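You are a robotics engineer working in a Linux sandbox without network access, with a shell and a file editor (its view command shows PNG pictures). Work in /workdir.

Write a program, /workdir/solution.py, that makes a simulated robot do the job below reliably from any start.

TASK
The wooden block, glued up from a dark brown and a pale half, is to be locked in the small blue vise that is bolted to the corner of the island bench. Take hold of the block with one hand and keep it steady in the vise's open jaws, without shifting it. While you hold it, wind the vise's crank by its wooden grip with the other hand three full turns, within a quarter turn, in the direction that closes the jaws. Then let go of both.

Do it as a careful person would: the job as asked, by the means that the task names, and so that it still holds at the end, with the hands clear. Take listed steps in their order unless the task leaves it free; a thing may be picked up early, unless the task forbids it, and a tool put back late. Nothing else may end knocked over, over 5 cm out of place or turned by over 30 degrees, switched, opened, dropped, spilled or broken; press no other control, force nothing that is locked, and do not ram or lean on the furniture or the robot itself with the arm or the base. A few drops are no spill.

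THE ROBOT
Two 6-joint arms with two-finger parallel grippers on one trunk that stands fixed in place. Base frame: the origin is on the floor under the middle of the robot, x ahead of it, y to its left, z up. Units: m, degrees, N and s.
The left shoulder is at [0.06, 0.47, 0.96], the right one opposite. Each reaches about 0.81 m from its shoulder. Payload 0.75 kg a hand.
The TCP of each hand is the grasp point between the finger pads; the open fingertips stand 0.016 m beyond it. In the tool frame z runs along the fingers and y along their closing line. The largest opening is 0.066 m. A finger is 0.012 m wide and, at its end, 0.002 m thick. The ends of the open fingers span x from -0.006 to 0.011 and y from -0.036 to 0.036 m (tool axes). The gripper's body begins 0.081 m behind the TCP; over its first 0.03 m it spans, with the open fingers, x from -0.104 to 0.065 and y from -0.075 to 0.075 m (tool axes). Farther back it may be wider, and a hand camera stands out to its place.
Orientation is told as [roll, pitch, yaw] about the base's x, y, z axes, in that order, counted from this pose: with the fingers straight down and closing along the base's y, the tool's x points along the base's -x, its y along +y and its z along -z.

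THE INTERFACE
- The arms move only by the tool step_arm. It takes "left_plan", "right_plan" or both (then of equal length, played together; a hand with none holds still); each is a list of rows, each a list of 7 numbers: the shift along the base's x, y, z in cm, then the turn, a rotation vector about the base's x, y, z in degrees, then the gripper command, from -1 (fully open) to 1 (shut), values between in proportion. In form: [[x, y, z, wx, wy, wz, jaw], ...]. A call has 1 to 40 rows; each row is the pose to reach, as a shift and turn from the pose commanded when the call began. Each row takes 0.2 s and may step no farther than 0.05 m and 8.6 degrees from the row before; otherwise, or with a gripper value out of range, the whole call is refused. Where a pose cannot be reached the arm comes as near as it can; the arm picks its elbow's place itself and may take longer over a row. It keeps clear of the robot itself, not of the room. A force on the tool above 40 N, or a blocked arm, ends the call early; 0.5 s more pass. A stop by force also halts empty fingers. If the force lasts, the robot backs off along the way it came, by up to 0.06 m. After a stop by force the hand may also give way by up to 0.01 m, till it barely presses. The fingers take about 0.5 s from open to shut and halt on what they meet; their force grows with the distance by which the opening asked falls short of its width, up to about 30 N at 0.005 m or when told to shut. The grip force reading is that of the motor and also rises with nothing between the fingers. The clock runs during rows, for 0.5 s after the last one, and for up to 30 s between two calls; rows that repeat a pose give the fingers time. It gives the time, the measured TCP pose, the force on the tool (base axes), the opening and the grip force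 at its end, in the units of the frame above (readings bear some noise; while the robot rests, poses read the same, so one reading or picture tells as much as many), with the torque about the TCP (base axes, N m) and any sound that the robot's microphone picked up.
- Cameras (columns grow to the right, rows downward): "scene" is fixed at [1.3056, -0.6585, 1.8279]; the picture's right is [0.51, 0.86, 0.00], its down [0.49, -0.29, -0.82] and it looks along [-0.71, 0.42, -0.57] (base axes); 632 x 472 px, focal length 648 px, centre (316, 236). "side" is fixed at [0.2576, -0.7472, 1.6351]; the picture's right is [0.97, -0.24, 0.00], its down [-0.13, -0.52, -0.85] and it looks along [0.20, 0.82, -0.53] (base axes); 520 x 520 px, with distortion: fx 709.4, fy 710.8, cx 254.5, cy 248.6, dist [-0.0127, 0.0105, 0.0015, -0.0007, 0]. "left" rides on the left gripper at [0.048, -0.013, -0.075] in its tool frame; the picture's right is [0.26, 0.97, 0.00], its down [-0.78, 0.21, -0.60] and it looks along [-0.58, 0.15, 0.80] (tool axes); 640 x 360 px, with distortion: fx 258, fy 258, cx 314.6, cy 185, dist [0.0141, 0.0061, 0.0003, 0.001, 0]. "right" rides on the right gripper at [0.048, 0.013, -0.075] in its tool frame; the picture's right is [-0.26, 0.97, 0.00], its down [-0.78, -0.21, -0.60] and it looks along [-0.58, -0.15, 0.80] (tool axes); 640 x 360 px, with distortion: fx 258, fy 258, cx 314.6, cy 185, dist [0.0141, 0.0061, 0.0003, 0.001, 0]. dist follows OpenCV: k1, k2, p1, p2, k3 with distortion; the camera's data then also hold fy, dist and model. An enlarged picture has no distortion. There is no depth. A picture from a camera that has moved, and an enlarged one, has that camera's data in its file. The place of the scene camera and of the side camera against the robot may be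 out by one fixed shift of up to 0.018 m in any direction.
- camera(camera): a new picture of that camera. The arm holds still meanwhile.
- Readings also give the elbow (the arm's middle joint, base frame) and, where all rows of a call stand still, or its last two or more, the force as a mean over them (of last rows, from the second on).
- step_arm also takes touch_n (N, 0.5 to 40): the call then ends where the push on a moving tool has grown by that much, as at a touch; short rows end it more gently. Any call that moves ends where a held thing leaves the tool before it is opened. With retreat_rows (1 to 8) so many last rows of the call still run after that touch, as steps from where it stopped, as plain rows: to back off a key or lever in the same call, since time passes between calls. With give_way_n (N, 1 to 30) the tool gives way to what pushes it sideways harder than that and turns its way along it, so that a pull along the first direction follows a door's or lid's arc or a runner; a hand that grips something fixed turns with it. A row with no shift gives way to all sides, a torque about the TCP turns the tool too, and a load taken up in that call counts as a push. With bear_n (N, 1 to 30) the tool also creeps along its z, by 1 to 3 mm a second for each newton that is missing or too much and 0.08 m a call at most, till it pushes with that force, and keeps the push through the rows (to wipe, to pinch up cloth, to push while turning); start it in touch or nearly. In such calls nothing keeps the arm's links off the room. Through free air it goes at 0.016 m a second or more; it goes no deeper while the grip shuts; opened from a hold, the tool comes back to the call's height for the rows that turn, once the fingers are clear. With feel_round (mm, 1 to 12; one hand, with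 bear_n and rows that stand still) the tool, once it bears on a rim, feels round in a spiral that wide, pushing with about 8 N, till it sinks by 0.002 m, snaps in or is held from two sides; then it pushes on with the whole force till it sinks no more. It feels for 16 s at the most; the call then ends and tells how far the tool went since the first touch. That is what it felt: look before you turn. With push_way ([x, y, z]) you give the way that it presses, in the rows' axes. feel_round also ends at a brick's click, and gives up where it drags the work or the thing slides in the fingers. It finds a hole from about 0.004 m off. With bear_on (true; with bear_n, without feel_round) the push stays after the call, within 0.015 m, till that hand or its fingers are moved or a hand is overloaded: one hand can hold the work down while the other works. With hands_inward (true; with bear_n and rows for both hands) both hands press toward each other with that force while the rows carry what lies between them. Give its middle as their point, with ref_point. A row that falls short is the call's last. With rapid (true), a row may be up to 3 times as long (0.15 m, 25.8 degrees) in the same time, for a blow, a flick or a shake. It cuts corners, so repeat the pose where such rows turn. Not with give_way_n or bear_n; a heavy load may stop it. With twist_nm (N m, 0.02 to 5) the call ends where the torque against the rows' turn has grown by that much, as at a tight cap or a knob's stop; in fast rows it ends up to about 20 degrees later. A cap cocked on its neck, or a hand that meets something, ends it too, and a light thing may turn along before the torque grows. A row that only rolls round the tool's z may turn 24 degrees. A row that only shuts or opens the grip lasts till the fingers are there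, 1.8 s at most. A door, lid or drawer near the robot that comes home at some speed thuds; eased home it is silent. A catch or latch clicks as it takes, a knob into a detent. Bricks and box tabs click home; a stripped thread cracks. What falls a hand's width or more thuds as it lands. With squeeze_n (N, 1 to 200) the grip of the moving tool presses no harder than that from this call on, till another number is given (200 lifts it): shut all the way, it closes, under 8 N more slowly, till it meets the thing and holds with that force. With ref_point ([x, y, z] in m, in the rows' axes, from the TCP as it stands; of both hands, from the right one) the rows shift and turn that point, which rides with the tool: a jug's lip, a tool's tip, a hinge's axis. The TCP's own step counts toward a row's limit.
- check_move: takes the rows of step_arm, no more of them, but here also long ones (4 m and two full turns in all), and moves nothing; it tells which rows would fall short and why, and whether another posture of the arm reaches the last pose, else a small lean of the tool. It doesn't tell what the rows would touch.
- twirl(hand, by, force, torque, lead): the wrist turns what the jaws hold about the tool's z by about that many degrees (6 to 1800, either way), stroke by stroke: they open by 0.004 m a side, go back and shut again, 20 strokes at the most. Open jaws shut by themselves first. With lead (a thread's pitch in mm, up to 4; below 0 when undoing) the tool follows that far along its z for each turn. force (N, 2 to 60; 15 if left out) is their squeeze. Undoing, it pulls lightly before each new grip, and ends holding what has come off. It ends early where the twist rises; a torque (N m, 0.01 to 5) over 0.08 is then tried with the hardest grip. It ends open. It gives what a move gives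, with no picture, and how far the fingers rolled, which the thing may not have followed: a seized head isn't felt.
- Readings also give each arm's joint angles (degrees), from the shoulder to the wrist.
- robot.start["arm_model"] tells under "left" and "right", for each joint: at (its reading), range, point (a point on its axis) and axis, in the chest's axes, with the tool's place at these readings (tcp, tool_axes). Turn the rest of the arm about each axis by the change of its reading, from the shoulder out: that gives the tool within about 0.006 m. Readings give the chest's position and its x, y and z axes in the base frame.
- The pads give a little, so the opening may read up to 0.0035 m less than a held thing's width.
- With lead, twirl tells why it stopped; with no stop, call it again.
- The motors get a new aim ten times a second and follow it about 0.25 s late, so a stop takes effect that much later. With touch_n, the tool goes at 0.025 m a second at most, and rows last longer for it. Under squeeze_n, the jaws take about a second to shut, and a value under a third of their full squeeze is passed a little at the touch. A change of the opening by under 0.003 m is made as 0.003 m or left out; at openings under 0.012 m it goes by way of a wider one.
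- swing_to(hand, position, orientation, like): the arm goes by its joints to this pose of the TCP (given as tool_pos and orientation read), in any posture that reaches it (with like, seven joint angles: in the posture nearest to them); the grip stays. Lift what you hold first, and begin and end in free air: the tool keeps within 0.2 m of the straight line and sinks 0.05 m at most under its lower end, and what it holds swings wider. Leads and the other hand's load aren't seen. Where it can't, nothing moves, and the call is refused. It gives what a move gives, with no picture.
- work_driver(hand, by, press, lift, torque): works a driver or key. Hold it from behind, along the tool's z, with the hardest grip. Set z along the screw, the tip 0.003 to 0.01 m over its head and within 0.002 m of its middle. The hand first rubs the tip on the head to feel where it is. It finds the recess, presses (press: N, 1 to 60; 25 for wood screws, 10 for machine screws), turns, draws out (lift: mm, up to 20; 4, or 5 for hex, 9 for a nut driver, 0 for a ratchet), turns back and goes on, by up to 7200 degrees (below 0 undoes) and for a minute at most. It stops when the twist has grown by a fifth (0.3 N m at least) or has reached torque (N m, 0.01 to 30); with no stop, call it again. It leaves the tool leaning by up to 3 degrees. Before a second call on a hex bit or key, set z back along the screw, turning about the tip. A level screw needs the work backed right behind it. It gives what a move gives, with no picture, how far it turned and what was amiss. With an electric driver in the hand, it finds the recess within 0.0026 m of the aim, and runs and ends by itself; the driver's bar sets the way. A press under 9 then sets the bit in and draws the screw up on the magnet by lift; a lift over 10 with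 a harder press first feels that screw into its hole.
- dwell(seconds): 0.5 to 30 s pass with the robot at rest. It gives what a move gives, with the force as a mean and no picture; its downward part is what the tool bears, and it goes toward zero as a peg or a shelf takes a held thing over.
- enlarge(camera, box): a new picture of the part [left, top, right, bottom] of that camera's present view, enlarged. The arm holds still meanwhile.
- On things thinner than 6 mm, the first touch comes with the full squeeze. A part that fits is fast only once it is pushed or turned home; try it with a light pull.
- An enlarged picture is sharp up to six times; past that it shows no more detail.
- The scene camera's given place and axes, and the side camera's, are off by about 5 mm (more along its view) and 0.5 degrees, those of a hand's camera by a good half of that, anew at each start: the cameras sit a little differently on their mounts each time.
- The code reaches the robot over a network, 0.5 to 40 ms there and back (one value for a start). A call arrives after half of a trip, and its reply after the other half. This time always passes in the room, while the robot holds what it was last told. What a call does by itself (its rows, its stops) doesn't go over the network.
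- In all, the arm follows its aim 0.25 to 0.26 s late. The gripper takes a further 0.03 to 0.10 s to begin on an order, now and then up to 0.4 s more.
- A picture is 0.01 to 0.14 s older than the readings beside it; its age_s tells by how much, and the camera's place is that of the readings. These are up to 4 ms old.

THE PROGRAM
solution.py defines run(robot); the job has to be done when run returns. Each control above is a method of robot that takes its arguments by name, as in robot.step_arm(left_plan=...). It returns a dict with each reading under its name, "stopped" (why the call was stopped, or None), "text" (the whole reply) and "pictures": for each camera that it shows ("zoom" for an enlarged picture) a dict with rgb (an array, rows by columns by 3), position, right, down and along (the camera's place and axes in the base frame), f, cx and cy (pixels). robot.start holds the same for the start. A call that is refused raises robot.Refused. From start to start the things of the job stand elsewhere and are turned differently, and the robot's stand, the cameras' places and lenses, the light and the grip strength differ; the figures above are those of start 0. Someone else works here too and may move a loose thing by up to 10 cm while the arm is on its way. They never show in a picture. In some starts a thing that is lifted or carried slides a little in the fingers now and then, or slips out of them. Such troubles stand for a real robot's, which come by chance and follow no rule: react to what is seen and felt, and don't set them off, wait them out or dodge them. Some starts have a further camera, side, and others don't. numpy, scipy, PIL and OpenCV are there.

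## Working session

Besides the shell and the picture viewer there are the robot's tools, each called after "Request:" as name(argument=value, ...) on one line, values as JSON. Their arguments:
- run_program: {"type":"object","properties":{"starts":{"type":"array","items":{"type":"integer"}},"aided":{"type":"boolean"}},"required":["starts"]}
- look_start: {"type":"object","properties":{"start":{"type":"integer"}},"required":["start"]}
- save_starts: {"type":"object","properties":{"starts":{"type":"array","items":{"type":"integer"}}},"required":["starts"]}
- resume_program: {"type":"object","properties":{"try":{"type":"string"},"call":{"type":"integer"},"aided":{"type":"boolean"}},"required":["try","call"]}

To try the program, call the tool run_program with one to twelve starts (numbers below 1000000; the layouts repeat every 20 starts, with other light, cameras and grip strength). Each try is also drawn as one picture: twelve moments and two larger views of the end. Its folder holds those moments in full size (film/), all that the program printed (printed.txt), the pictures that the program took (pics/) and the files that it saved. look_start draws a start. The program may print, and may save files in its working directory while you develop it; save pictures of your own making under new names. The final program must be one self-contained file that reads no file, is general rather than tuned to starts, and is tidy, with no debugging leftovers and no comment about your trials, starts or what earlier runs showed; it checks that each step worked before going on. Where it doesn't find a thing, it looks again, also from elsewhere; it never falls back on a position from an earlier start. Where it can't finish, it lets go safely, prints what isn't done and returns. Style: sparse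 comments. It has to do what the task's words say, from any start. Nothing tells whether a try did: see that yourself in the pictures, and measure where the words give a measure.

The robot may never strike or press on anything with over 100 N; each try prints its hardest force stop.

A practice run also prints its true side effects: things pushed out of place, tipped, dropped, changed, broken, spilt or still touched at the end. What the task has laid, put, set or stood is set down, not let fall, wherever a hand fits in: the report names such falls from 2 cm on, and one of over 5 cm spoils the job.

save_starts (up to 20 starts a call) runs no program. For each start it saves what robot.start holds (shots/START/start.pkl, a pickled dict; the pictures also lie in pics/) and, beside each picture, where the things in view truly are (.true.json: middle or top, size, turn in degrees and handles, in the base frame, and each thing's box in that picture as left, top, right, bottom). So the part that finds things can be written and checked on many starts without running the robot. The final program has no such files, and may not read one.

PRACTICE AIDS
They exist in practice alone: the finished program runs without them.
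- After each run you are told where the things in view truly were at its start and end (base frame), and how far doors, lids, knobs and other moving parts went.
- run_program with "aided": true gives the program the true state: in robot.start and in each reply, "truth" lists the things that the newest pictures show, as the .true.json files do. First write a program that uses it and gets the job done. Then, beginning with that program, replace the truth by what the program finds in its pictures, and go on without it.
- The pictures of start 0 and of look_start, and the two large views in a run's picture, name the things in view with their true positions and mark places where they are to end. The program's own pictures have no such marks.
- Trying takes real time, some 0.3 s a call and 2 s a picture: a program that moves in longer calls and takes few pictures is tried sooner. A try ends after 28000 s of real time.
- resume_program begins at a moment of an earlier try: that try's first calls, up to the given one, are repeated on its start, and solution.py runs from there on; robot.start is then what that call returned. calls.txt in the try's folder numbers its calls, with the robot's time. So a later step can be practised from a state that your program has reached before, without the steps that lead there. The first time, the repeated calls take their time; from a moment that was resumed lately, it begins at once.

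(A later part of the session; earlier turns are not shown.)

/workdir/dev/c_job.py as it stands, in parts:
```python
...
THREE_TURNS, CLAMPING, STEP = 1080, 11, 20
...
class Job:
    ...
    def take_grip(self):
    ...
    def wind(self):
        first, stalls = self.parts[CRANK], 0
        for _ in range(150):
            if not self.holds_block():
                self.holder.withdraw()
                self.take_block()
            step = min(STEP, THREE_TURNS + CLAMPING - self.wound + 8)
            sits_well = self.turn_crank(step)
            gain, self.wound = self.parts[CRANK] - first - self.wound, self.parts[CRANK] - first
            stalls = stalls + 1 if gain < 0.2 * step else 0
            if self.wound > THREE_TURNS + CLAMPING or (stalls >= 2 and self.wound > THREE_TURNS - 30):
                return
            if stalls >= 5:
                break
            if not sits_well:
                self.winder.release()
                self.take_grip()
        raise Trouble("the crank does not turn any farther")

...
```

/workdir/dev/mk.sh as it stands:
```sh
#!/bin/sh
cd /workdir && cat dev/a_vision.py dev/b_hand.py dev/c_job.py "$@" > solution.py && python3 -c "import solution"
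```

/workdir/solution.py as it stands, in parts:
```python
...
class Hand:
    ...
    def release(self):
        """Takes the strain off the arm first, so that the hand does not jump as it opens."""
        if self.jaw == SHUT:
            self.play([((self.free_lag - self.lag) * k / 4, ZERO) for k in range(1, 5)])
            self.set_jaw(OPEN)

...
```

```bash
cd /workdir; python3 dev/sum.py 020 s | grep -v '^$'; cat runs/020_start*/printed.txt | head
```

```text
== 020_start20
 steps 60 q>0.64 r 67.5..69.2 u -5.8..19.3 v -1.3..8.6 |F|<37 end 1098.2 L [ -2.8 141.1  86.2]..[ -1.2 143.7  86.9]
  L [ -3.6 142.8  86.5] grasp@0(u0,v0)
  lq 0.73 0.73 0.70 0.72 0.63 0.67 0.61 0.63 0.57 0.59 | bq 0.73 0.75 0.80 0.57 0.45 | [' j0.1']
== 020_start21
 steps 61 q>0.69 r 65.5..68.7 u -6.4..17.1 v -4.7..8.2 |F|<34 end 1095.9 L [  0.3 140.7  87.1]..[  1.4 143.7  87.7]
  L [ -0.2 141.6  87.6] grasp@0(u0,v0)
  lq 0.67 0.74 0.69 0.76 0.58 0.66 0.63 0.61 0.59 0.59 | bq 0.77 0.80 0.66 0.63 0.53 | [' j-0.4']
== 020_start22
 steps 63 q>0.71 r 67.5..69.2 u -4.3..16.2 v -4.0..5.7 |F|<33 end 1093.6 L [  0.7 141.   85.6]..[  2.4 143.8  86.2]
  L [  0.2 142.3  85.9] grasp@0(u0,v0)
  lq 0.74 0.66 0.75 0.72 0.67 0.61 0.67 0.66 0.62 0.62 | bq 0.77 0.67 0.76 0.77 0.52 | [' j-0.3']
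== 020_start23
 steps 62 q>0.63 r 66.3..68.6 u -7.5..19.1 v -3.6..5.8 |F|<32 end 1096.3 L [ -0.3 141.6  87.9]..[  0.9 143.5  88.4]
  L [ -0.6 142.5  88.4] grasp@0(u0,v0)
  lq 0.71 0.68 0.73 0.74 0.60 0.64 0.58 0.61 0.61 0.64 | bq 0.79 0.72 0.82 0.57 0.45 | [' j-0.2']
== 020_start24
 steps 65 q>0.59 r 67.4..70.9 u -8.8..20.1 v -3.7..6.3 |F|<37 end 1094.8 L [ -1.9 140.4  86.7]..[ -0.6 143.3  87.3]
  L [ -2.8 141.7  87. ] grasp@0(u0,v0) grasp@791(u20,v4)
  lq 0.77 0.70 0.73 0.69 0.61 0.60 0.59 0.61 0.55 0.65 | bq 0.69 0.81 0.78 0.62 0.44 | [' j-0.2']
== 020_start25
 steps 62 q>0.71 r 67.4..68.8 u -2.2..21.5 v -2.1..5.9 |F|<36 end 1093.4 L [ -2.8 141.6  85.9]..[ -1.8 143.5  87. ]
  L [ -2.7 142.9  86.9] grasp@0(u0,v0) grasp@543(u20,v2) grasp@882(u22,v-1)
  lq 0.76 0.71 0.71 0.69 0.66 0.67 0.62 0.67 0.70 0.67 | bq 0.72 0.79 0.75 0.73 0.55 | [' j-0.4']
== 020_start26
 steps 63 q>0.66 r 67.2..68.6 u -3.7..17.3 v -3.5..7.3 |F|<35 end 1092.2 L [ -2.6 141.6  85. ]..[ -1.5 143.5  85.6]
  L [ -3.1 142.2  85. ] grasp@0(u0,v0)
  lq 0.75 0.71 0.75 0.67 0.60 0.64 0.61 0.61 0.58 0.62 | bq 0.77 0.79 0.76 0.60 0.43 | [' j-0.1']
== 020_start27
 steps 62 q>0.69 r 67.5..70.1 u -5.5..21.9 v -1.4..6.2 |F|<38 end 1092.8 L [ -4.5 140.1  85.9]..[ -2.6 143.5  86.5]
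  L [ -4.6 141.1  86.3] grasp@0(u0,v0) grasp@906(u22,v-0)
  lq 0.73 0.71 0.70 0.71 0.55 0.73 0.69 0.61 0.67 0.61 | bq 0.66 0.70 0.66 0.51 0.49 | [' j-0.6']
== 020_start28
 steps 63 q>0.69 r 67.3..70.2 u -4.0..16.1 v -4.0..7.1 |F|<34 end 1098.5 L [-1.000e-01  1.408e+02  8.730e+01]..[  1.5 143.3  87.9]
  L [  0.3 142.2  87.7] grasp@0(u0,v0)
  lq 0.74 0.71 0.76 0.72 0.54 0.69 0.61 0.68 0.64 0.63 | bq 0.76 0.77 0.69 0.52 0.59 | [' j-0.4']
== 020_start33
 steps 65 q>0.64 r 67.3..71.0 u -4.1..14.4 v -3.4..6.5 |F|<36 end 1096.3 L [ -0.4 140.9  85.6]..[  1.  143.7  86.2]
  L [ -0.3 142.4  86.2] grasp@0(u0,v0)
  lq 0.74 0.70 0.69 0.79 0.62 0.60 0.61 0.61 0.60 0.63 | bq 0.75 0.71 0.75 0.54 0.59 | [' j-0.4']
== 020_start34
 steps 63 q>0.7 r 67.0..69.2 u -3.5..17.4 v -2.4..9.2 |F|<33 end 1096.8 L [  0.5 140.9  87.9]..[  2.2 143.6  88.6]
  L [  0.5 142.1  88.4] grasp@0(u0,v0)
  lq 0.70 0.72 0.68 0.71 0.65 0.76 0.63 0.61 0.69 0.63 | bq 0.74 0.61 0.60 0.75 0.48 | [' j-0.5']
== 020_start37
 steps 70 q>0.7 r 66.5..69.2 u -12.4..21.1 v -4.1..5.4 |F|<37 end 1095.3 L [ -1.4 141.   85.2]..[  0.7 143.6  85.8]
  L [ -2.6 142.2  85.4] grasp@0(u0,v0) STOP@280 grasp@281(u7,v1) grasp@364(u-12,v-2) grasp@911(u21,v-4)
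  lq 0.74 0.72 0.74 0.71 0.56 0.62 0.60 0.69 0.64 0.59 | bq 0.76 0.79 0.84 0.49 0.51 | [' j-0.8']
```

```bash
cd /workdir && python3 dev/sum.py 020_start37 w; grep STOP runs/020_start37/log.txt;  python3 dev/sum.py 020_start25 w
```

```text
== 020_start37
-0 u-3 v-59 F-14,-12,3 l3,4,10 open | -0 u-2 v3 F-13,-15,4 l2,4,10 open | -0 u-1 v4 F4,2,2 l-1,3,11 open | 0 u-2 v2 F9,8,1 l-2,2,15 open | 15 u-1 v3 F-19,-18,6 l3,1,8 | 32 u4 v4 F-12,-11,6 l3,-0,6 | 47 u6 v4 F-14,-10,9 l4,-1,1 | 64 u9 v4 F-13,-7,11 l3,-2,-3 | 84 u9 v2 F-6,-3,10 l2,-1,-3 | 111 u13 v1 F-13,-12,10 l0,3,7 | 124 u12 v1 F14,10,0 l-6,6,11 | 151 u15 v0 F17,11,-4 l-1,7,27 | 174 u17 v0 F20,15,-5 l-1,8,31 | 196 u16 v-0 F19,15,-7 l-1,9,33 | 217 u14 v-0 F20,14,-8 l-4,11,35 | 236 u12 v-0 F19,13,-11 l-6,12,39 | 251 u10 v-0 F18,9,-14 l-9,13,45 | 270 u8 v0 F18,11,-11 l-10,13,48 | 281 u6 v0 F17,13,-20 l-6,10,63 | 280 u7 v0 F10,10,-26 l1,7,84 | 281 u7 v1 F2,3,2 l0,0,0 | 280 u6 v0 F5,5,-9 l0,2,16 open | 280 u-4 v3 F7,6,2 l-4,-0,-5 open | 280 u-4 v3 F4,4,5 l-4,-1,-12 open | 280 u-6 v3 F-6,0,-8 l9,-4,19 | 286 u-6 v3 F-8,4,-17 l17,-8,37 | 308 u-6 v1 F-5,6,-17 l17,-10,37 | 337 u-10 v-1 F-17,-10,-6 l13,-8,15 | 364 u-12 v-2 F-21,-14,0 l11,-8,6 | 365 u-14 v-2 F-3,-2,4 l-3,-2,-9 open | 365 u-6 v2 F-14,-13,3 l1,-2,-6 open | 365 u-4 v2 F-14,-13,3 l1,-2,-5 open | 381 u0 v2 F-17,-12,6 l3,-2,-8 | 398 u4 v2 F-15,-12,7 l3,-2,-10 | 415 u7 v2 F-9,-7,8 l2,-2,-14 | 433 u10 v2 F-13,-10,10 l0,-3,-16 | 456 u11 v1 F-12,-8,10 l-2,-0,-14 | 467 u13 v1 F6,3,7 l-9,4,-16 | 484 u10 v0 F13,7,2 l-11,8,-9 | 503 u12 v0 F16,8,1 l-12,10,1 | 528 u17 v0 F20,11,-1 l-10,10,5 | 553 u20 v0 F20,13,-3 l-11,10,9 | 577 u20 v0 F21,14,-4 l-11,11,10 | 594 u18 v0 F22,12,-7 l-15,12,15 | 614 u15 v0 F21,14,-9 l-16,13,18 | 628 u13 v0 F20,12,-12 l-16,13,26 | 643 u10 v-0 F17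,13,-15 l-12,11,35 | 646 u9 v-0 F6,1,-20 l-4,8,56 | 650 u10 v2 F4,2,-25 l3,3,73 | 661 u13 v4 F8,10,-25 l5,-1,72 | 678 u13 v4 F-0,4,-13 l6,-3,54 | 697 u8 v3 F-12,-9,-5 l8,-2,38 | 717 u4 v3 F-19,-16,-1 l7,-2,29 | 732 u5 v3 F-26,-20,-1 l8,-3,28 | 747 u6 v4 F-29,-22,-1 l8,-5,25 | 756 u8 v4 F-28,-18,1 l12,-7,17 | 766 u10 v5 F-26,-16,4 l12,-9,8 | 777 u12 v5 F-22,-14,6 l10,-10,-0 | 783 u13 v5 F-14,-5,9 l11,-11,-14 | 799 u13 v2 F-8,0,10 l7,-10,-19 | 825 u15 v-2 F-5,-2,7 l2,-4,-12 | 836 u14 v-3 F16,14,2 l-7,2,-11 | 861 u15 v-4 F18,14,0 l-6,6,8 | 887 u20 v-4 F21,16,-3 l-6,7,14 | 911 u21 v-4 F21,16,-6 l-6,8,16 | 913 u23 v-6 F-8,-8,8 l1,0,-5 open | 913 u16 v1 F5,3,-1 l-2,1,-3 open | 913 u15 v1 F9,8,-3 l-3,2,2 open | 932 u14 v0 F21,20,-7 l-8,3,1 | 951 u12 v-2 F21,18,-11 l-11,6,5 | 968 u10 v-2 F24,19,-13 l-13,8,11 | 982 u8 v-2 F26,20,-17 l-14,10,18 | 995 u6 v-2 F16,13,-19 l-12,9,30 | 999 u5 v-3 F17,16,-26 l-6,7,48 | 999 u5 v-3 F8,8,-30 l0,4,60 | 999 u5 v-3 F-0,2,-29 l7,2,66 | 1005 u8 v-1 F-0,5,-30 l10,-3,69 | 1020 u11 v-0 F6,13,-25 l10,-6,60 | 1035 u11 v-1 F-3,3,-17 l11,-6,45 | 1056 u7 v-1 F-15,-10,-8 l10,-5,28 | 1073 u6 v-1 F-21,-16,-5 l11,-4,20 | 1089 u8 v-1 F-27,-22,-3 l11,-4,20 | 1095 u8 v-1 F-28,-24,-2 l9,-4,20 | 
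 steps 70 q>0.7 r 66.5..69.2 u -12.4..21.1 v -4.1..5.4 |F|<37 end 1095.3 L [ -1.4 141.   85.2]..[  0.7 143.6  85.8]
  L [ -2.6 142.2  85.4] grasp@0(u0,v0) STOP@280 grasp@281(u7,v1) grasp@364(u-12,v-2) grasp@911(u21,v-4)
  lq 0.74 0.72 0.74 0.71 0.56 0.62 0.60 0.69 0.64 0.59 | bq 0.76 0.79 0.84 0.49 0.51 | [' j-0.8']
   STOP right stopped in row 4 (right hand): the arm was blocked (hand on something outside); the commanded pose is now the measured one
== 020_start25
-0 u-4 v-59 F-14,-8,4 l2,2,10 open | -0 u-4 v2 F-13,-10,5 l2,2,10 open | 18 u-1 v3 F-21,-12,5 l2,1,8 | 35 u4 v4 F-11,-7,8 l1,1,6 | 51 u7 v4 F-16,-8,8 l1,1,1 | 68 u9 v4 F-12,-6,9 l0,1,-3 | 91 u10 v3 F-12,-5,9 l-1,1,1 | 107 u12 v2 F1,-2,7 l-4,6,2 | 125 u11 v2 F10,3,2 l-6,10,10 | 152 u16 v2 F20,9,-2 l-2,9,26 | 176 u18 v2 F21,11,-5 l-2,9,30 | 199 u17 v2 F22,11,-6 l-1,9,33 | 220 u15 v2 F21,12,-6 l-1,9,34 | 242 u13 v2 F21,10,-10 l-3,9,35 | 261 u10 v2 F22,13,-8 l-4,9,36 | 276 u7 v1 F27,18,-14 l-2,6,44 | 289 u5 v0 F5,4,-10 l4,3,54 | 302 u6 v0 F1,1,-14 l7,0,64 | 321 u4 v0 F-5,-3,-10 l6,1,54 | 339 u2 v-0 F-20,-12,-1 l7,2,41 | 359 u-0 v0 F-23,-16,-0 l5,2,34 | 379 u-2 v0 F-28,-19,0 l5,2,32 | 398 u-0 v2 F-30,-17,2 l5,1,28 | 408 u8 v6 F-27,-15,5 l5,-2,20 | 419 u10 v6 F-23,-12,8 l5,-3,10 | 432 u12 v6 F-17,-7,10 l4,-3,3 | 447 u13 v4 F-5,-0,8 l1,-1,-3 | 466 u13 v3 F10,7,4 l-4,3,-1 | 489 u13 v3 F15,7,0 l-4,8,12 | 518 u18 v3 F22,11,-2 l-0,7,27 | 543 u20 v2 F23,13,-6 l1,7,32 | 544 u20 v3 F-7,-4,4 l3,2,10 open | 544 u17 v1 F9,7,-4 l3,2,20 open | 544 u16 v0 F13,8,-11 l6,4,34 open | 544 u14 v1 F10,6,-12 l6,5,38 open | 562 u11 v1 F20,13,-14 l3,5,37 | 582 u8 v1 F20,14,-13 l4,5,38 | 605 u7 v1 F20,13,-17 l2,6,38 | 623 u5 v0 F19,13,-18 l-0,6,41 | 639 u3 v-0 F24,17,-21 l1,4,48 | 643 u3 v-1 F8,9,-24 l8,1,63 | 656 u4 v-1 F3,6,-22 l10,-2,63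 | 674 u5 v-2 F-4,0,-16 l9,-3,54 | 692 u3 v-2 F-18,-8,-5 l9,-1,40 | 710 u4 v-2 F-23,-15,-2 l7,0,30 | 726 u6 v-2 F-26,-16,-2 l6,1,29 | 741 u8 v-1 F-26,-17,1 l5,1,27 | 754 u10 v0 F-28,-16,3 l4,2,22 | 765 u12 v1 F-24,-14,5 l3,1,15 | 777 u15 v1 F-19,-11,8 l1,2,8 | 787 u16 v1 F-12,-7,11 l-1,3,-3 | 801 u16 v0 F-2,-0,11 l-4,4,-8 | 824 u15 v-1 F12,6,5 l-8,9,-3 | 853 u16 v-1 F15,5,-2 l-7,14,17 | 882 u22 v-1 F22,9,-10 l-6,15,29 | 883 u21 v-0 F-1,-1,-6 l7,5,38 open | 883 u16 v2 F21,12,-13 l5,4,40 open | 883 u13 v1 F15,10,-12 l5,5,40 open | 897 u8 v4 F23,15,-8 l5,3,40 | 918 u8 v2 F21,16,-10 l6,3,42 | 940 u7 v2 F20,14,-17 l5,4,44 | 962 u7 v1 F19,12,-17 l3,4,43 | 983 u5 v0 F18,12,-17 l1,5,43 | 1000 u3 v-0 F20,18,-21 l2,3,50 | 1002 u3 v-1 F7,7,-25 l9,-0,67 | 1016 u5 v-1 F3,5,-23 l10,-3,66 | 1034 u6 v-2 F-2,2,-17 l9,-4,56 | 1052 u3 v-2 F-20,-10,-7 l9,-2,43 | 1070 u4 v-2 F-24,-15,-3 l8,-1,33 | 1086 u6 v-2 F-26,-16,-2 l7,-0,31 | 1093 u8 v-1 F-26,-17,-1 l6,-0,30 | 
 steps 62 q>0.71 r 67.4..68.8 u -2.2..21.5 v -2.1..5.9 |F|<36 end 1093.4 L [ -2.8 141.6  85.9]..[ -1.8 143.5  87. ]
  L [ -2.7 142.9  86.9] grasp@0(u0,v0) grasp@543(u20,v2) grasp@882(u22,v-1)
  lq 0.76 0.71 0.71 0.69 0.66 0.67 0.62 0.67 0.70 0.67 | bq 0.72 0.79 0.75 0.73 0.55 | [' j-0.4']
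```

```bash
cd /workdir && python3 - <<'EOF'
p='dev/c_job.py';s=open(p).read()
old=s[s.index("            if self.wound > THREE_TURNS + CLAMPING or (stalls"):s.index("                self.winder.release()\n                self.take_grip()")]
new='''            if self.wound > THREE_TURNS + (CLAMPING if stalls < 2 else 0):
                return
            if stalls > 10:
                break
            if not sits_well or stalls % 3 == 2:
'''
s=s.replace(old,new);open(p,'w').write(s)
EOF
dev/mk.sh dev/dbg.py; sed -n '/def wind/,/def check/p' solution.py
```

```text
    def wind(self):
        first, stalls = self.parts[CRANK], 0
        for _ in range(150):
            if not self.holds_block():
                self.holder.withdraw()
                self.take_block()
            step = min(STEP, THREE_TURNS + CLAMPING - self.wound + 8)
            sits_well = self.turn_crank(step)
            gain, self.wound = self.parts[CRANK] - first - self.wound, self.parts[CRANK] - first
            stalls = stalls + 1 if gain < 0.2 * step else 0
            if self.wound > THREE_TURNS + (CLAMPING if stalls < 2 else 0):
                return
            if stalls > 10:
                break
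            if not sits_well or stalls % 3 == 2:
                self.winder.release()
                self.take_grip()
        raise Trouble("the crank does not turn any farther")

    def check_clamped(self):
```

Request:
run_program(starts=[37,57,77,38,39,45])

```text
start 37: the program ran to its end; ended at 235 s after 218 calls; force stops 2, the hardest at 40 N; side effects: none; picture: runs/021_start37/film.png
truly, at the start (base frame, m): glued block middle [0.54, 0.191, 0.935], turned 0.0 degrees; vise crank middle [0.54, 0.025, 0.922], turned to 0.0 degrees (shut 0.0, open 1800.0); vise jaw middle [0.54, 0.116, 0.917], slid to 0.0 (shut -0.001, open 0.041); pouring medium pump middle [0.515, 0.43, 1.025], slid to -0.0 (shut 0.0, open 0.013)
truly, at the end (base frame, m): glued block middle [0.542, 0.193, 0.935], turned 0.0 degrees; vise crank middle [0.548, 0.049, 0.921], turned to 1094.8 degrees (shut 0.0, open 1800.0); vise jaw middle [0.54, 0.14, 0.917], slid to 0.0243 (shut -0.001, open 0.041); pouring medium pump middle [0.515, 0.43, 1.025], slid to -0.0 (shut 0.0, open 0.013); pouring medium jar middle [0.5, 0.43, 0.921], turned 90.0 degrees; badge press lever middle [0.802, 0.296, 1.143], turned to -0.0 degrees (shut 0.0, open 80.0); badge press ram middle [0.84, 0.26, 0.946], slid to -0.0 (shut -0.001, open 0.036)
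truly, parts that move: vise crank turns from 0 (shut) to 1800 (open) degrees: 0 at the start, 0 to 1101.3 on the way, 1094.8 at the end; vise jaw slides from -1 (shut) to 41 (open) mm: 0 at the start, 0 to 24.5 on the way, 24.3 at the end; pouring medium pump slides from 0 (shut) to 13 (open) mm: -0 at the start, -0 to -0 on the way, -0 at the end; badge press lever turns from 0 (shut) to 80 (open) degrees: -0 at the start, -0 to -0 on the way, -0 at the end; badge press ram slides from -1 (shut) to 36 (open) mm: -0 at the start, -0 to -0 on the way, -0 at the end; badge press die tray slides from 0 (shut) to 85 (open) mm: 0 at the start, 0 to 0 on the way, 0 at the end

start 57: the program ran to its end; ended at 228 s after 213 calls; force stops 0; side effects: none; picture: runs/021_start57/film.png
truly, at the start (base frame, m): glued block middle [0.54, 0.191, 0.935], turned 0.0 degrees; vise crank middle [0.54, 0.025, 0.922], turned to 0.0 degrees (shut 0.0, open 1800.0); vise jaw middle [0.54, 0.116, 0.917], slid to 0.0 (shut -0.001, open 0.041); pouring medium pump middle [0.515, 0.43, 1.025], slid to -0.0 (shut 0.0, open 0.013); pouring medium jar middle [0.5, 0.43, 0.921], turned 90.0 degrees
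truly, at the end (base frame, m): glued block middle [0.541, 0.193, 0.935], turned 0.0 degrees; vise crank middle [0.548, 0.049, 0.921], turned to 1094.0 degrees (shut 0.0, open 1800.0); vise jaw middle [0.54, 0.14, 0.917], slid to 0.0243 (shut -0.001, open 0.041); pouring medium pump middle [0.515, 0.43, 1.025], slid to -0.0 (shut 0.0, open 0.013); pouring medium jar middle [0.5, 0.43, 0.921], turned 90.0 degrees; badge press lever middle [0.802, 0.296, 1.143], turned to -0.0 degrees (shut 0.0, open 80.0); badge press ram middle [0.84, 0.26, 0.946], slid to -0.0 (shut -0.001, open 0.036)
truly, parts that move: vise crank turns from 0 (shut) to 1800 (open) degrees: 0 at the start, 0 to 1094.2 on the way, 1094 at the end; vise jaw slides from -1 (shut) to 41 (open) mm: 0 at the start, 0 to 24.3 on the way, 24.3 at the end; pouring medium pump slides from 0 (shut) to 13 (open) mm: -0 at the start, -0 to -0 on the way, -0 at the end; badge press lever turns from 0 (shut) to 80 (open) degrees: -0 at the start, -0 to -0 on the way, -0 at the end; badge press ram slides from -1 (shut) to 36 (open) mm: -0 at the start, -0 to -0 on the way, -0 at the end; badge press die tray slides from 0 (shut) to 85 (open) mm: 0 at the start, 0 to 0 on the way, 0 at the end

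start 77: the program ran to its end; ended at 237 s after 214 calls; force stops 0; side effects: none; picture: runs/021_start77/film.png
truly, at the start (base frame, m): glued block middle [0.54, 0.191, 0.935], turned 0.0 degrees; vise crank middle [0.54, 0.025, 0.922], turned to 0.0 degrees (shut 0.0, open 1800.0); vise jaw middle [0.54, 0.116, 0.917], slid to 0.0 (shut -0.001, open 0.041); pouring medium pump middle [0.515, 0.43, 1.025], slid to -0.0 (shut 0.0, open 0.013)
truly, at the end (base frame, m): glued block middle [0.541, 0.193, 0.935], turned 0.0 degrees; vise crank middle [0.547, 0.049, 0.921], turned to 1092.4 degrees (shut 0.0, open 1800.0); vise jaw middle [0.54, 0.14, 0.917], slid to 0.0243 (shut -0.001, open 0.041); pouring medium pump middle [0.515, 0.43, 1.025], slid to -0.0 (shut 0.0, open 0.013); pouring medium jar middle [0.5, 0.43, 0.921], turned 90.0 degrees; badge press lever middle [0.802, 0.296, 1.143], turned to -0.0 degrees (shut 0.0, open 80.0); badge press ram middle [0.84, 0.26, 0.946], slid to -0.0 (shut -0.001, open 0.036)
truly, parts that move: vise crank turns from 0 (shut) to 1800 (open) degrees: 0 at the start, 0 to 1092.5 on the way, 1092.4 at the end; vise jaw slides from -1 (shut) to 41 (open) mm: 0 at the start, 0 to 24.3 on the way, 24.3 at the end; pouring medium pump slides from 0 (shut) to 13 (open) mm: -0 at the start, -0 to -0 on the way, -0 at the end; badge press lever turns from 0 (shut) to 80 (open) degrees: -0 at the start, -0 to -0 on the way, -0 at the end; badge press ram slides from -1 (shut) to 36 (open) mm: -0 at the start, -0 to -0 on the way, -0 at the end; badge press die tray slides from 0 (shut) to 85 (open) mm: 0 at the start, 0 to 0 on the way, 0 at the end; resin lamp start button slides from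 0 (shut) to 4 (open) mm: -0 at the start, -0 to -0 on the way, -0 at the end

start 38: the program ran to its end; ended at 170 s after 161 calls; force stops 0; side effects: none; picture: runs/021_start38/film.png
truly, at the start (base frame, m): glued block middle [0.54, 0.141, 0.935], turned 0.0 degrees; vise crank middle [0.54, -0.025, 0.922], turned to 0.0 degrees (shut 0.0, open 1800.0); vise jaw middle [0.54, 0.066, 0.917], slid to 0.0 (shut -0.001, open 0.041); pouring medium pump middle [0.515, 0.38, 1.025], slid to -0.0 (shut 0.0, open 0.013)
truly, at the end (base frame, m): glued block middle [0.542, 0.143, 0.935], turned 0.0 degrees; vise crank middle [0.547, -0.001, 0.921], turned to 1092.7 degrees (shut 0.0, open 1800.0); vise jaw middle [0.54, 0.09, 0.917], slid to 0.0243 (shut -0.001, open 0.041); pouring medium pump middle [0.515, 0.38, 1.025], slid to -0.0 (shut 0.0, open 0.013); pouring medium jar middle [0.5, 0.38, 0.921], turned 90.0 degrees; badge blank middle [0.611, 0.334, 0.852], turned 89.0 degrees; badge press lever middle [0.802, 0.246, 1.143], turned to -0.0 degrees (shut 0.0, open 80.0); badge blank middle [0.691, 0.336, 0.852], turned 88.0 degrees; badge press ram middle [0.84, 0.21, 0.946], slid to -0.0 (shut -0.001, open 0.036)
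truly, parts that move: vise crank turns from 0 (shut) to 1800 (open) degrees: 0 at the start, 0 to 1092.8 on the way, 1092.7 at the end; vise jaw slides from -1 (shut) to 41 (open) mm: 0 at the start, 0 to 24.3 on the way, 24.3 at the end; pouring medium pump slides from 0 (shut) to 13 (open) mm: -0 at the start, -0 to -0 on the way, -0 at the end; badge press lever turns from 0 (shut) to 80 (open) degrees: -0 at the start, -0 to -0 on the way, -0 at the end; badge press ram slides from -1 (shut) to 36 (open) mm: -0 at the start, -0 to -0 on the way, -0 at the end; badge press die tray slides from 0 (shut) to 85 (open) mm: 0 at the start, 0 to 0 on the way, 0 at the end; resin lamp start button slides from 0 (shut) to 4 (open) mm: -0 at the start, -0 to -0 on the way, -0 at the end

start 39: the program ran to its end; ended at 34 s after 21 calls; force stops 0; side effects: none; picture: runs/021_start39/film.png
truly, at the start (base frame, m): glued block middle [0.54, 0.141, 0.935], turned 0.0 degrees; vise crank middle [0.54, -0.025, 0.922], turned to 0.0 degrees (shut 0.0, open 1800.0); pouring medium pump middle [0.515, 0.38, 1.025], slid to -0.0 (shut 0.0, open 0.013); vise jaw middle [0.54, 0.066, 0.917], slid to 0.0 (shut -0.001, open 0.041); pouring medium jar middle [0.5, 0.38, 0.921], turned 90.0 degrees
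truly, at the end (base frame, m): glued block middle [0.54, 0.141, 0.935], turned 0.0 degrees; vise crank middle [0.54, -0.025, 0.922], turned to 0.0 degrees (shut 0.0, open 1800.0); vise jaw middle [0.54, 0.066, 0.917], slid to 0.0 (shut -0.001, open 0.041); pouring medium pump middle [0.515, 0.38, 1.025], slid to -0.0 (shut 0.0, open 0.013); pouring medium jar middle [0.5, 0.38, 0.921], turned 90.0 degrees; badge blank middle [0.611, 0.334, 0.852], turned 89.0 degrees; badge press lever middle [0.802, 0.246, 1.143], turned to -0.0 degrees (shut 0.0, open 80.0); badge blank middle [0.691, 0.336, 0.852], turned 88.0 degrees; badge press ram middle [0.84, 0.21, 0.946], slid to -0.0 (shut -0.001, open 0.036); badge blank middle [0.771, 0.334, 0.852], turned 88.0 degrees
truly, parts that move: vise crank turns from 0 (shut) to 1800 (open) degrees: 0 at the start, 0 to 0 on the way, 0 at the end; pouring medium pump slides from 0 (shut) to 13 (open) mm: -0 at the start, -0 to -0 on the way, -0 at the end; vise jaw slides from -1 (shut) to 41 (open) mm: 0 at the start, 0 to 0 on the way, 0 at the end; badge press lever turns from 0 (shut) to 80 (open) degrees: -0 at the start, -0 to -0 on the way, -0 at the end; badge press ram slides from -1 (shut) to 36 (open) mm: -0 at the start, -0 to -0 on the way, -0 at the end; badge press die tray slides from 0 (shut) to 85 (open) mm: 0 at the start, 0 to 0 on the way, 0 at the end
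Not done: it found no way there; nothing moved. The crank has been wound 0.00 of 3 turns.

start 45: the program ran to its end; ended at 162 s after 158 calls; force stops 0; side effects: none; picture: runs/021_start45/film.png
truly, at the start (base frame, m): glued block middle [0.59, 0.141, 0.935], turned 0.0 degrees; vise crank middle [0.59, -0.025, 0.922], turned to 0.0 degrees (shut 0.0, open 1800.0); resin lamp plug middle [0.542, 0.64, 0.935], turned 90.0 degrees; paint mixer plug middle [0.542, 0.81, 0.935], turned 90.0 degrees; pouring medium pump middle [0.565, 0.38, 1.025], slid to -0.0 (shut 0.0, open 0.013)
truly, at the end (base frame, m): glued block middle [0.592, 0.143, 0.935], turned 0.0 degrees; vise crank middle [0.599, -0.001, 0.921], turned to 1095.4 degrees (shut 0.0, open 1800.0); vise jaw middle [0.59, 0.091, 0.917], slid to 0.0243 (shut -0.001, open 0.041); pouring medium pump middle [0.565, 0.38, 1.025], slid to -0.0 (shut 0.0, open 0.013); pouring medium jar middle [0.55, 0.38, 0.921], turned 90.0 degrees; badge blank middle [0.706, 0.334, 0.852], turned 89.0 degrees; badge press lever middle [0.852, 0.246, 1.143], turned to -0.0 degrees (shut 0.0, open 80.0); badge blank middle [0.786, 0.336, 0.852], turned 88.0 degrees; badge press ram middle [0.89, 0.21, 0.946], slid to -0.0 (shut -0.001, open 0.036)
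truly, parts that move: vise crank turns from 0 (shut) to 1800 (open) degrees: 0 at the start, 0 to 1101.8 on the way, 1095.4 at the end; pouring medium pump slides from 0 (shut) to 13 (open) mm: -0 at the start, -0 to -0 on the way, -0 at the end; vise jaw slides from -1 (shut) to 41 (open) mm: 0 at the start, 0 to 24.5 on the way, 24.3 at the end; badge press lever turns from 0 (shut) to 80 (open) degrees: -0 at the start, -0 to -0 on the way, -0 at the end; badge press ram slides from -1 (shut) to 36 (open) mm: -0 at the start, -0 to -0 on the way, -0 at the end; badge press die tray slides from 0 (shut) to 85 (open) mm: 0 at the start, 0 to 0 on the way, 0 at the end; resin lamp start button slides from 0 (shut) to 4 (open) mm: -0 at the start, -0 to -0 on the way, -0 at the end
```

```bash
cd /workdir && cat runs/021_start39/log.txt | cut -c1-200; tail -8 runs/021_start39/calls.txt; python3 dev/sum.py 021 s | grep -v '^$'; cat dev/kin.py | head -70
```

```text
      mv [137.7  -5.1 -60.9] (array([ -1. , -32. ,  -0.3]),) -> [-133.8  138.2  224.3] lag[-0.2  3.5 12.2]
      mv [  9.8   3.5 -57.8] (array([-1.3, -1.3,  0.6]),) -> [-125.7  145.1  166.3] lag[ 1.6  0.2 12.4]
look l t9 q0.77 m0.86 pos [-131.6  138.1  160.1] err [-5.8 -7.  -6.2] [-1.3  2.8  3.5] lag[ 1.6  0.2 12.4] c0.0 j0.0 
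      mv [ 77.6   3.6 -23.6] (array([ 1.2, -2.8, -3.4]),) -> [-58.1 145.6 148.2] lag[ 5.6 -3.8  0.7]
look l t12 q0.73 m0.86 pos [-58.4 145.  146.4] err [-6.2 -7.5 -8. ] [-1.6  2.7  3.4] lag[ 5.6 -3.8  0.7] c0.0 j0.0 
   block q0.81 [-0.   0.2  0.5]
      mv [ 52.3  -1.9 -16.9] (array([-1.4, -2.1,  0.3]),) -> [ -5.1 142.6 127.8] lag[ 4.6 -3.2  2.3]
look l t15 q0.74 m0.86 pos [ -4.5 142.6 127.9] err [-5.6 -7.6 -8. ] [-2.   3.3  3.6] lag[ 4.6 -3.2  2.3] c0.0 j0.0 
   block q0.68 [-0.2  0.2  0.4]
      mv [-1.8  0.5  1.6] (array([ 0.5, -0.8, -0.4]),) -> [ -3.1 143.  127.4] lag[ 1.4 -3.1  4.4]
look l t17 q0.76 m0.86 pos [ -3.4 143.1 127. ] err [-5.8 -7.5 -8.4] [-2.   2.9  3.5] lag[ 1.4 -3.1  4.4] c0.0 j0.0 
   block q0.78 [-0.2  0.2  0.2]
      mv [  2.7  -0.6 -30.6] (array([2.1, 2.2, 0.1]),) -> [ -1.4 142.3 101.6] lag[ 2.1 -3.  -0.8]
      mv [-0.2 -0.4 -1. ] (array([ 0.1,  0.1, -0. ]),) -> [ -1.6 141.6 100.4] lag[ 2.1 -2.7 -0.7]
look l t20 q0.60 m0.86 pos [ -2.3 141.5 100.7] err [-6.5 -7.5 -8.1] [-2.   2.7  3.6] lag[ 2.1 -2.7 -0.7] c0.0 j0.0 
   block q0.53 [-0.2  0.2  0.2]
      mv [  1.    0.5 -11.2] (array([0.8, 0.8, 0.1]),) -> [ -1.9 141.9  92.8] lag[ 2.8 -2.6 -4. ]
      mv [ 0.1  0.  -1. ] (array([0.1, 0.1, 0. ]),) -> [ -2.  141.9  91.8] lag[ 2.9 -2.6 -4. ]
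      mv [ 0.1  0.  -1. ] (array([0.1, 0.1, 0. ]),) -> [ -2.5 142.4  87.4] lag[ 3.5 -3.  -0.6]
   open l 0 -> 0.0355 13.1 pos [ -3.  142.   86.6]
Not done: it found no way there; nothing moved. The crank has been wound 0.00 of 3 turns.
   open l 0.066 -> 0.066 0.0 pos [ -3.  142.9  86.1]
      mv [ 0.  0. 60.] () -> [ -1.7 140.  134.2] lag[ 2.1 -1.  11.8]
      mv [-110.    0.   50.] () -> [-107.   138.1  182.3] lag[-2.6  0.9 13.7]
13 21.8 s step_arm
14 22.9 s step_arm
15 24.0 s step_arm
16 27.0 s step_arm
17 28.3 s step_arm
18 29.8 s step_arm
19 31.3 s step_arm
20 33.6 s step_arm
== 021_start37
 steps 65 q>0.66 r 66.2..69.4 u -9.6..20.3 v -4.5..4.3 |F|<33 end 1100.0 L [1.000e-01 1.409e+02 8.700e+01]..[  1.6 143.8  87.7]
  L [ -0.1 143.   87.5] grasp@0(u0,v0) grasp@288(u9,v2) grasp@550(u20,v-4) STOP@626 grasp@638(u3,v0) grasp@900(u20,v0) STOP@993 grasp@995(u3,v2) grasp@991(u-3,v1)
  lq 0.74 0.70 0.72 0.75 0.57 0.59 0.59 0.60 0.61 0.56 | bq 0.66 0.74 0.73 0.52 0.51 | [' j0.1']
== 021_start38
 steps 63 q>0.59 r 66.5..71.6 u -3.7..19.9 v -2.1..7.1 |F|<30 end 1092.9 L [ -1.7 139.8  88.2]..[-1.000e-01  1.433e+02  8.880e+01]
  L [ -1.9 141.1  88.5] grasp@0(u0,v0)
  lq 0.63 0.65 0.70 0.72 0.62 0.68 0.58 0.62 0.60 0.59 | bq 0.65 0.72 0.69 0.54 0.44 | [' j-0.3']
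== 021_start39
  L [ -3.  142.   86.6]
  lq 0.77 0.73 0.74 0.76 0.60 | bq 0.81 0.68 0.78 0.53 | [' j0.0']
== 021_start45
 steps 60 q>0.59 r 67.6..68.8 u -4.9..19.4 v -1.5..5.8 |F|<37 end 1099.1 L [  0.5 141.8  84. ]..[  1.8 143.8  84.5]
  L [ -0.2 142.7  84.4] grasp@0(u0,v0)
  lq 0.69 0.71 0.68 0.73 0.58 0.51 0.57 0.54 0.51 0.59 | bq 0.78 0.65 0.64 0.31 0.49 | [' j-0.4']
== 021_start57
 steps 69 q>0.5 r 64.8..69.3 u -2.1..20.8 v -3.6..8.0 |F|<35 end 1093.9 L [ -2.8 140.5  87.4]..[ -1.9 143.   88.2]
  L [ -2.8 142.   88.2] grasp@0(u0,v0) grasp@526(u21,v-3) grasp@911(u21,v-3) NF@1001 grasp@1001(u6,v1)
  lq 0.72 0.70 0.73 0.71 0.61 0.65 0.62 0.61 0.62 0.62 0.60 0.57 0.53 0.65 | bq 0.76 0.74 0.77 0.63 0.55 | [' j-0.3']
== 021_start77
 steps 68 q>0.57 r 65.5..69.6 u -3.5..21.3 v -6.9..10.8 |F|<34 end 1092.6 L [ -1.7 141.7  84.5]..[ -1.  143.3  85.5]
  L [ -2.1 143.   86. ] grasp@0(u0,v0) grasp@283(u7,v-0) grasp@896(u21,v-2) NF@1007 grasp@1007(u4,v1) grasp@1028(u2,v11)
  lq 0.71 0.69 0.72 0.73 0.62 0.60 0.55 0.54 0.52 0.60 0.49 0.43 0.46 0.63 | bq 0.79 0.70 0.73 0.57 0.51 | [' j-0.6']
import numpy as np,pickle
from scipy.spatial.transform import Rotation as Rot
from scipy.optimize import least_squares
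S=pickle.load(open('/workdir/shots/0/start.pkl','rb'))
R0=np.diag([-1.,1,-1])
def fk(h,q):
    m=S['arm_model'][h];R=np.eye(3);t=np.zeros(3)
    for a,p,q0,qi in zip(m['axis'],m['point'],m['at'],q):
        a=np.array(a);p=np.array(p)
        if not a.any(): continue
        r=Rot.from_rotvec(a/np.linalg.norm(a)*np.radians(qi-q0)).as_matrix()
        t=t+R@(p-r@p);R=R@r
    return R@m['tcp']+t+[0,0,.96],R@np.array(m['tool_axes']).T
def ik(h,p,R,q0):
    idx=[0,1,3,4,5,6];rg=np.array(S['arm_model'][h]['range'])[idx]
    def f(x):
        q=np.zeros(7);q[idx]=x;a,b=fk(h,q)
        return np.r_[(a-p)*1000,Rot.from_matrix(b@R.T).as_rotvec()*200]
    r=least_squares(f,np.clip(np.array(q0,float)[idx],rg[:,0]+.1,rg[:,1]-.1),bounds=(rg[:,0],rg[:,1]))
    q=np.zeros(7);q[idx]=r.x
    return q,np.linalg.norm(r.fun)
def frame(z,y):
    z=np.array(z,float);z/=np.linalg.norm(z);y=np.array(y,float);y-=z*(y@z);y/=np.linalg.norm(y)
    return np.c_[np.cross(y,z),y,z]
if __name__=='__main__':
    np.set_printoptions(precision=0,suppress=True,linewidth=150)
    for X,Y in((.54,0),(.59,0),(.54,.05)):
      for pit in (20,30,40,50,60):
        R=Rot.from_euler('xyz',[0,-pit,0],degrees=True).as_matrix()@R0
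        print('L',X,Y,pit,*ik('left',np.array([X,Y+.141,.97]),R,[30,20,0,70,0,60,0]))
    for X,Y in((.54,0),(.59,0)):
      for al,el in ((25,0),(35,0),(45,0),(35,30),(45,30),(45,45),(55,30)):
        a=np.radians(al);e=np.radians(el)
        z=[np.sin(a)*np.cos(e),np.cos(a),-np.sin(a)*np.sin(e)]
        for sg in (1,):
            R=frame(z,sg*np.cross([0,1,0],z))
            q=[30,30,0,60,-90,50,0];out=[]
            for th in np.radians(np.arange(0,360,45)):
                q,er=ik('right',np.array([X+.068*np.sin(th),Y-.057,.89+.068*np.cos(th)]),R,q);out.append(np.r_[q,er])
            out=np.array(out);print('R',X,al,el,sg,out.min(0),out.max(0),np.round(R[:,0]*100))
```

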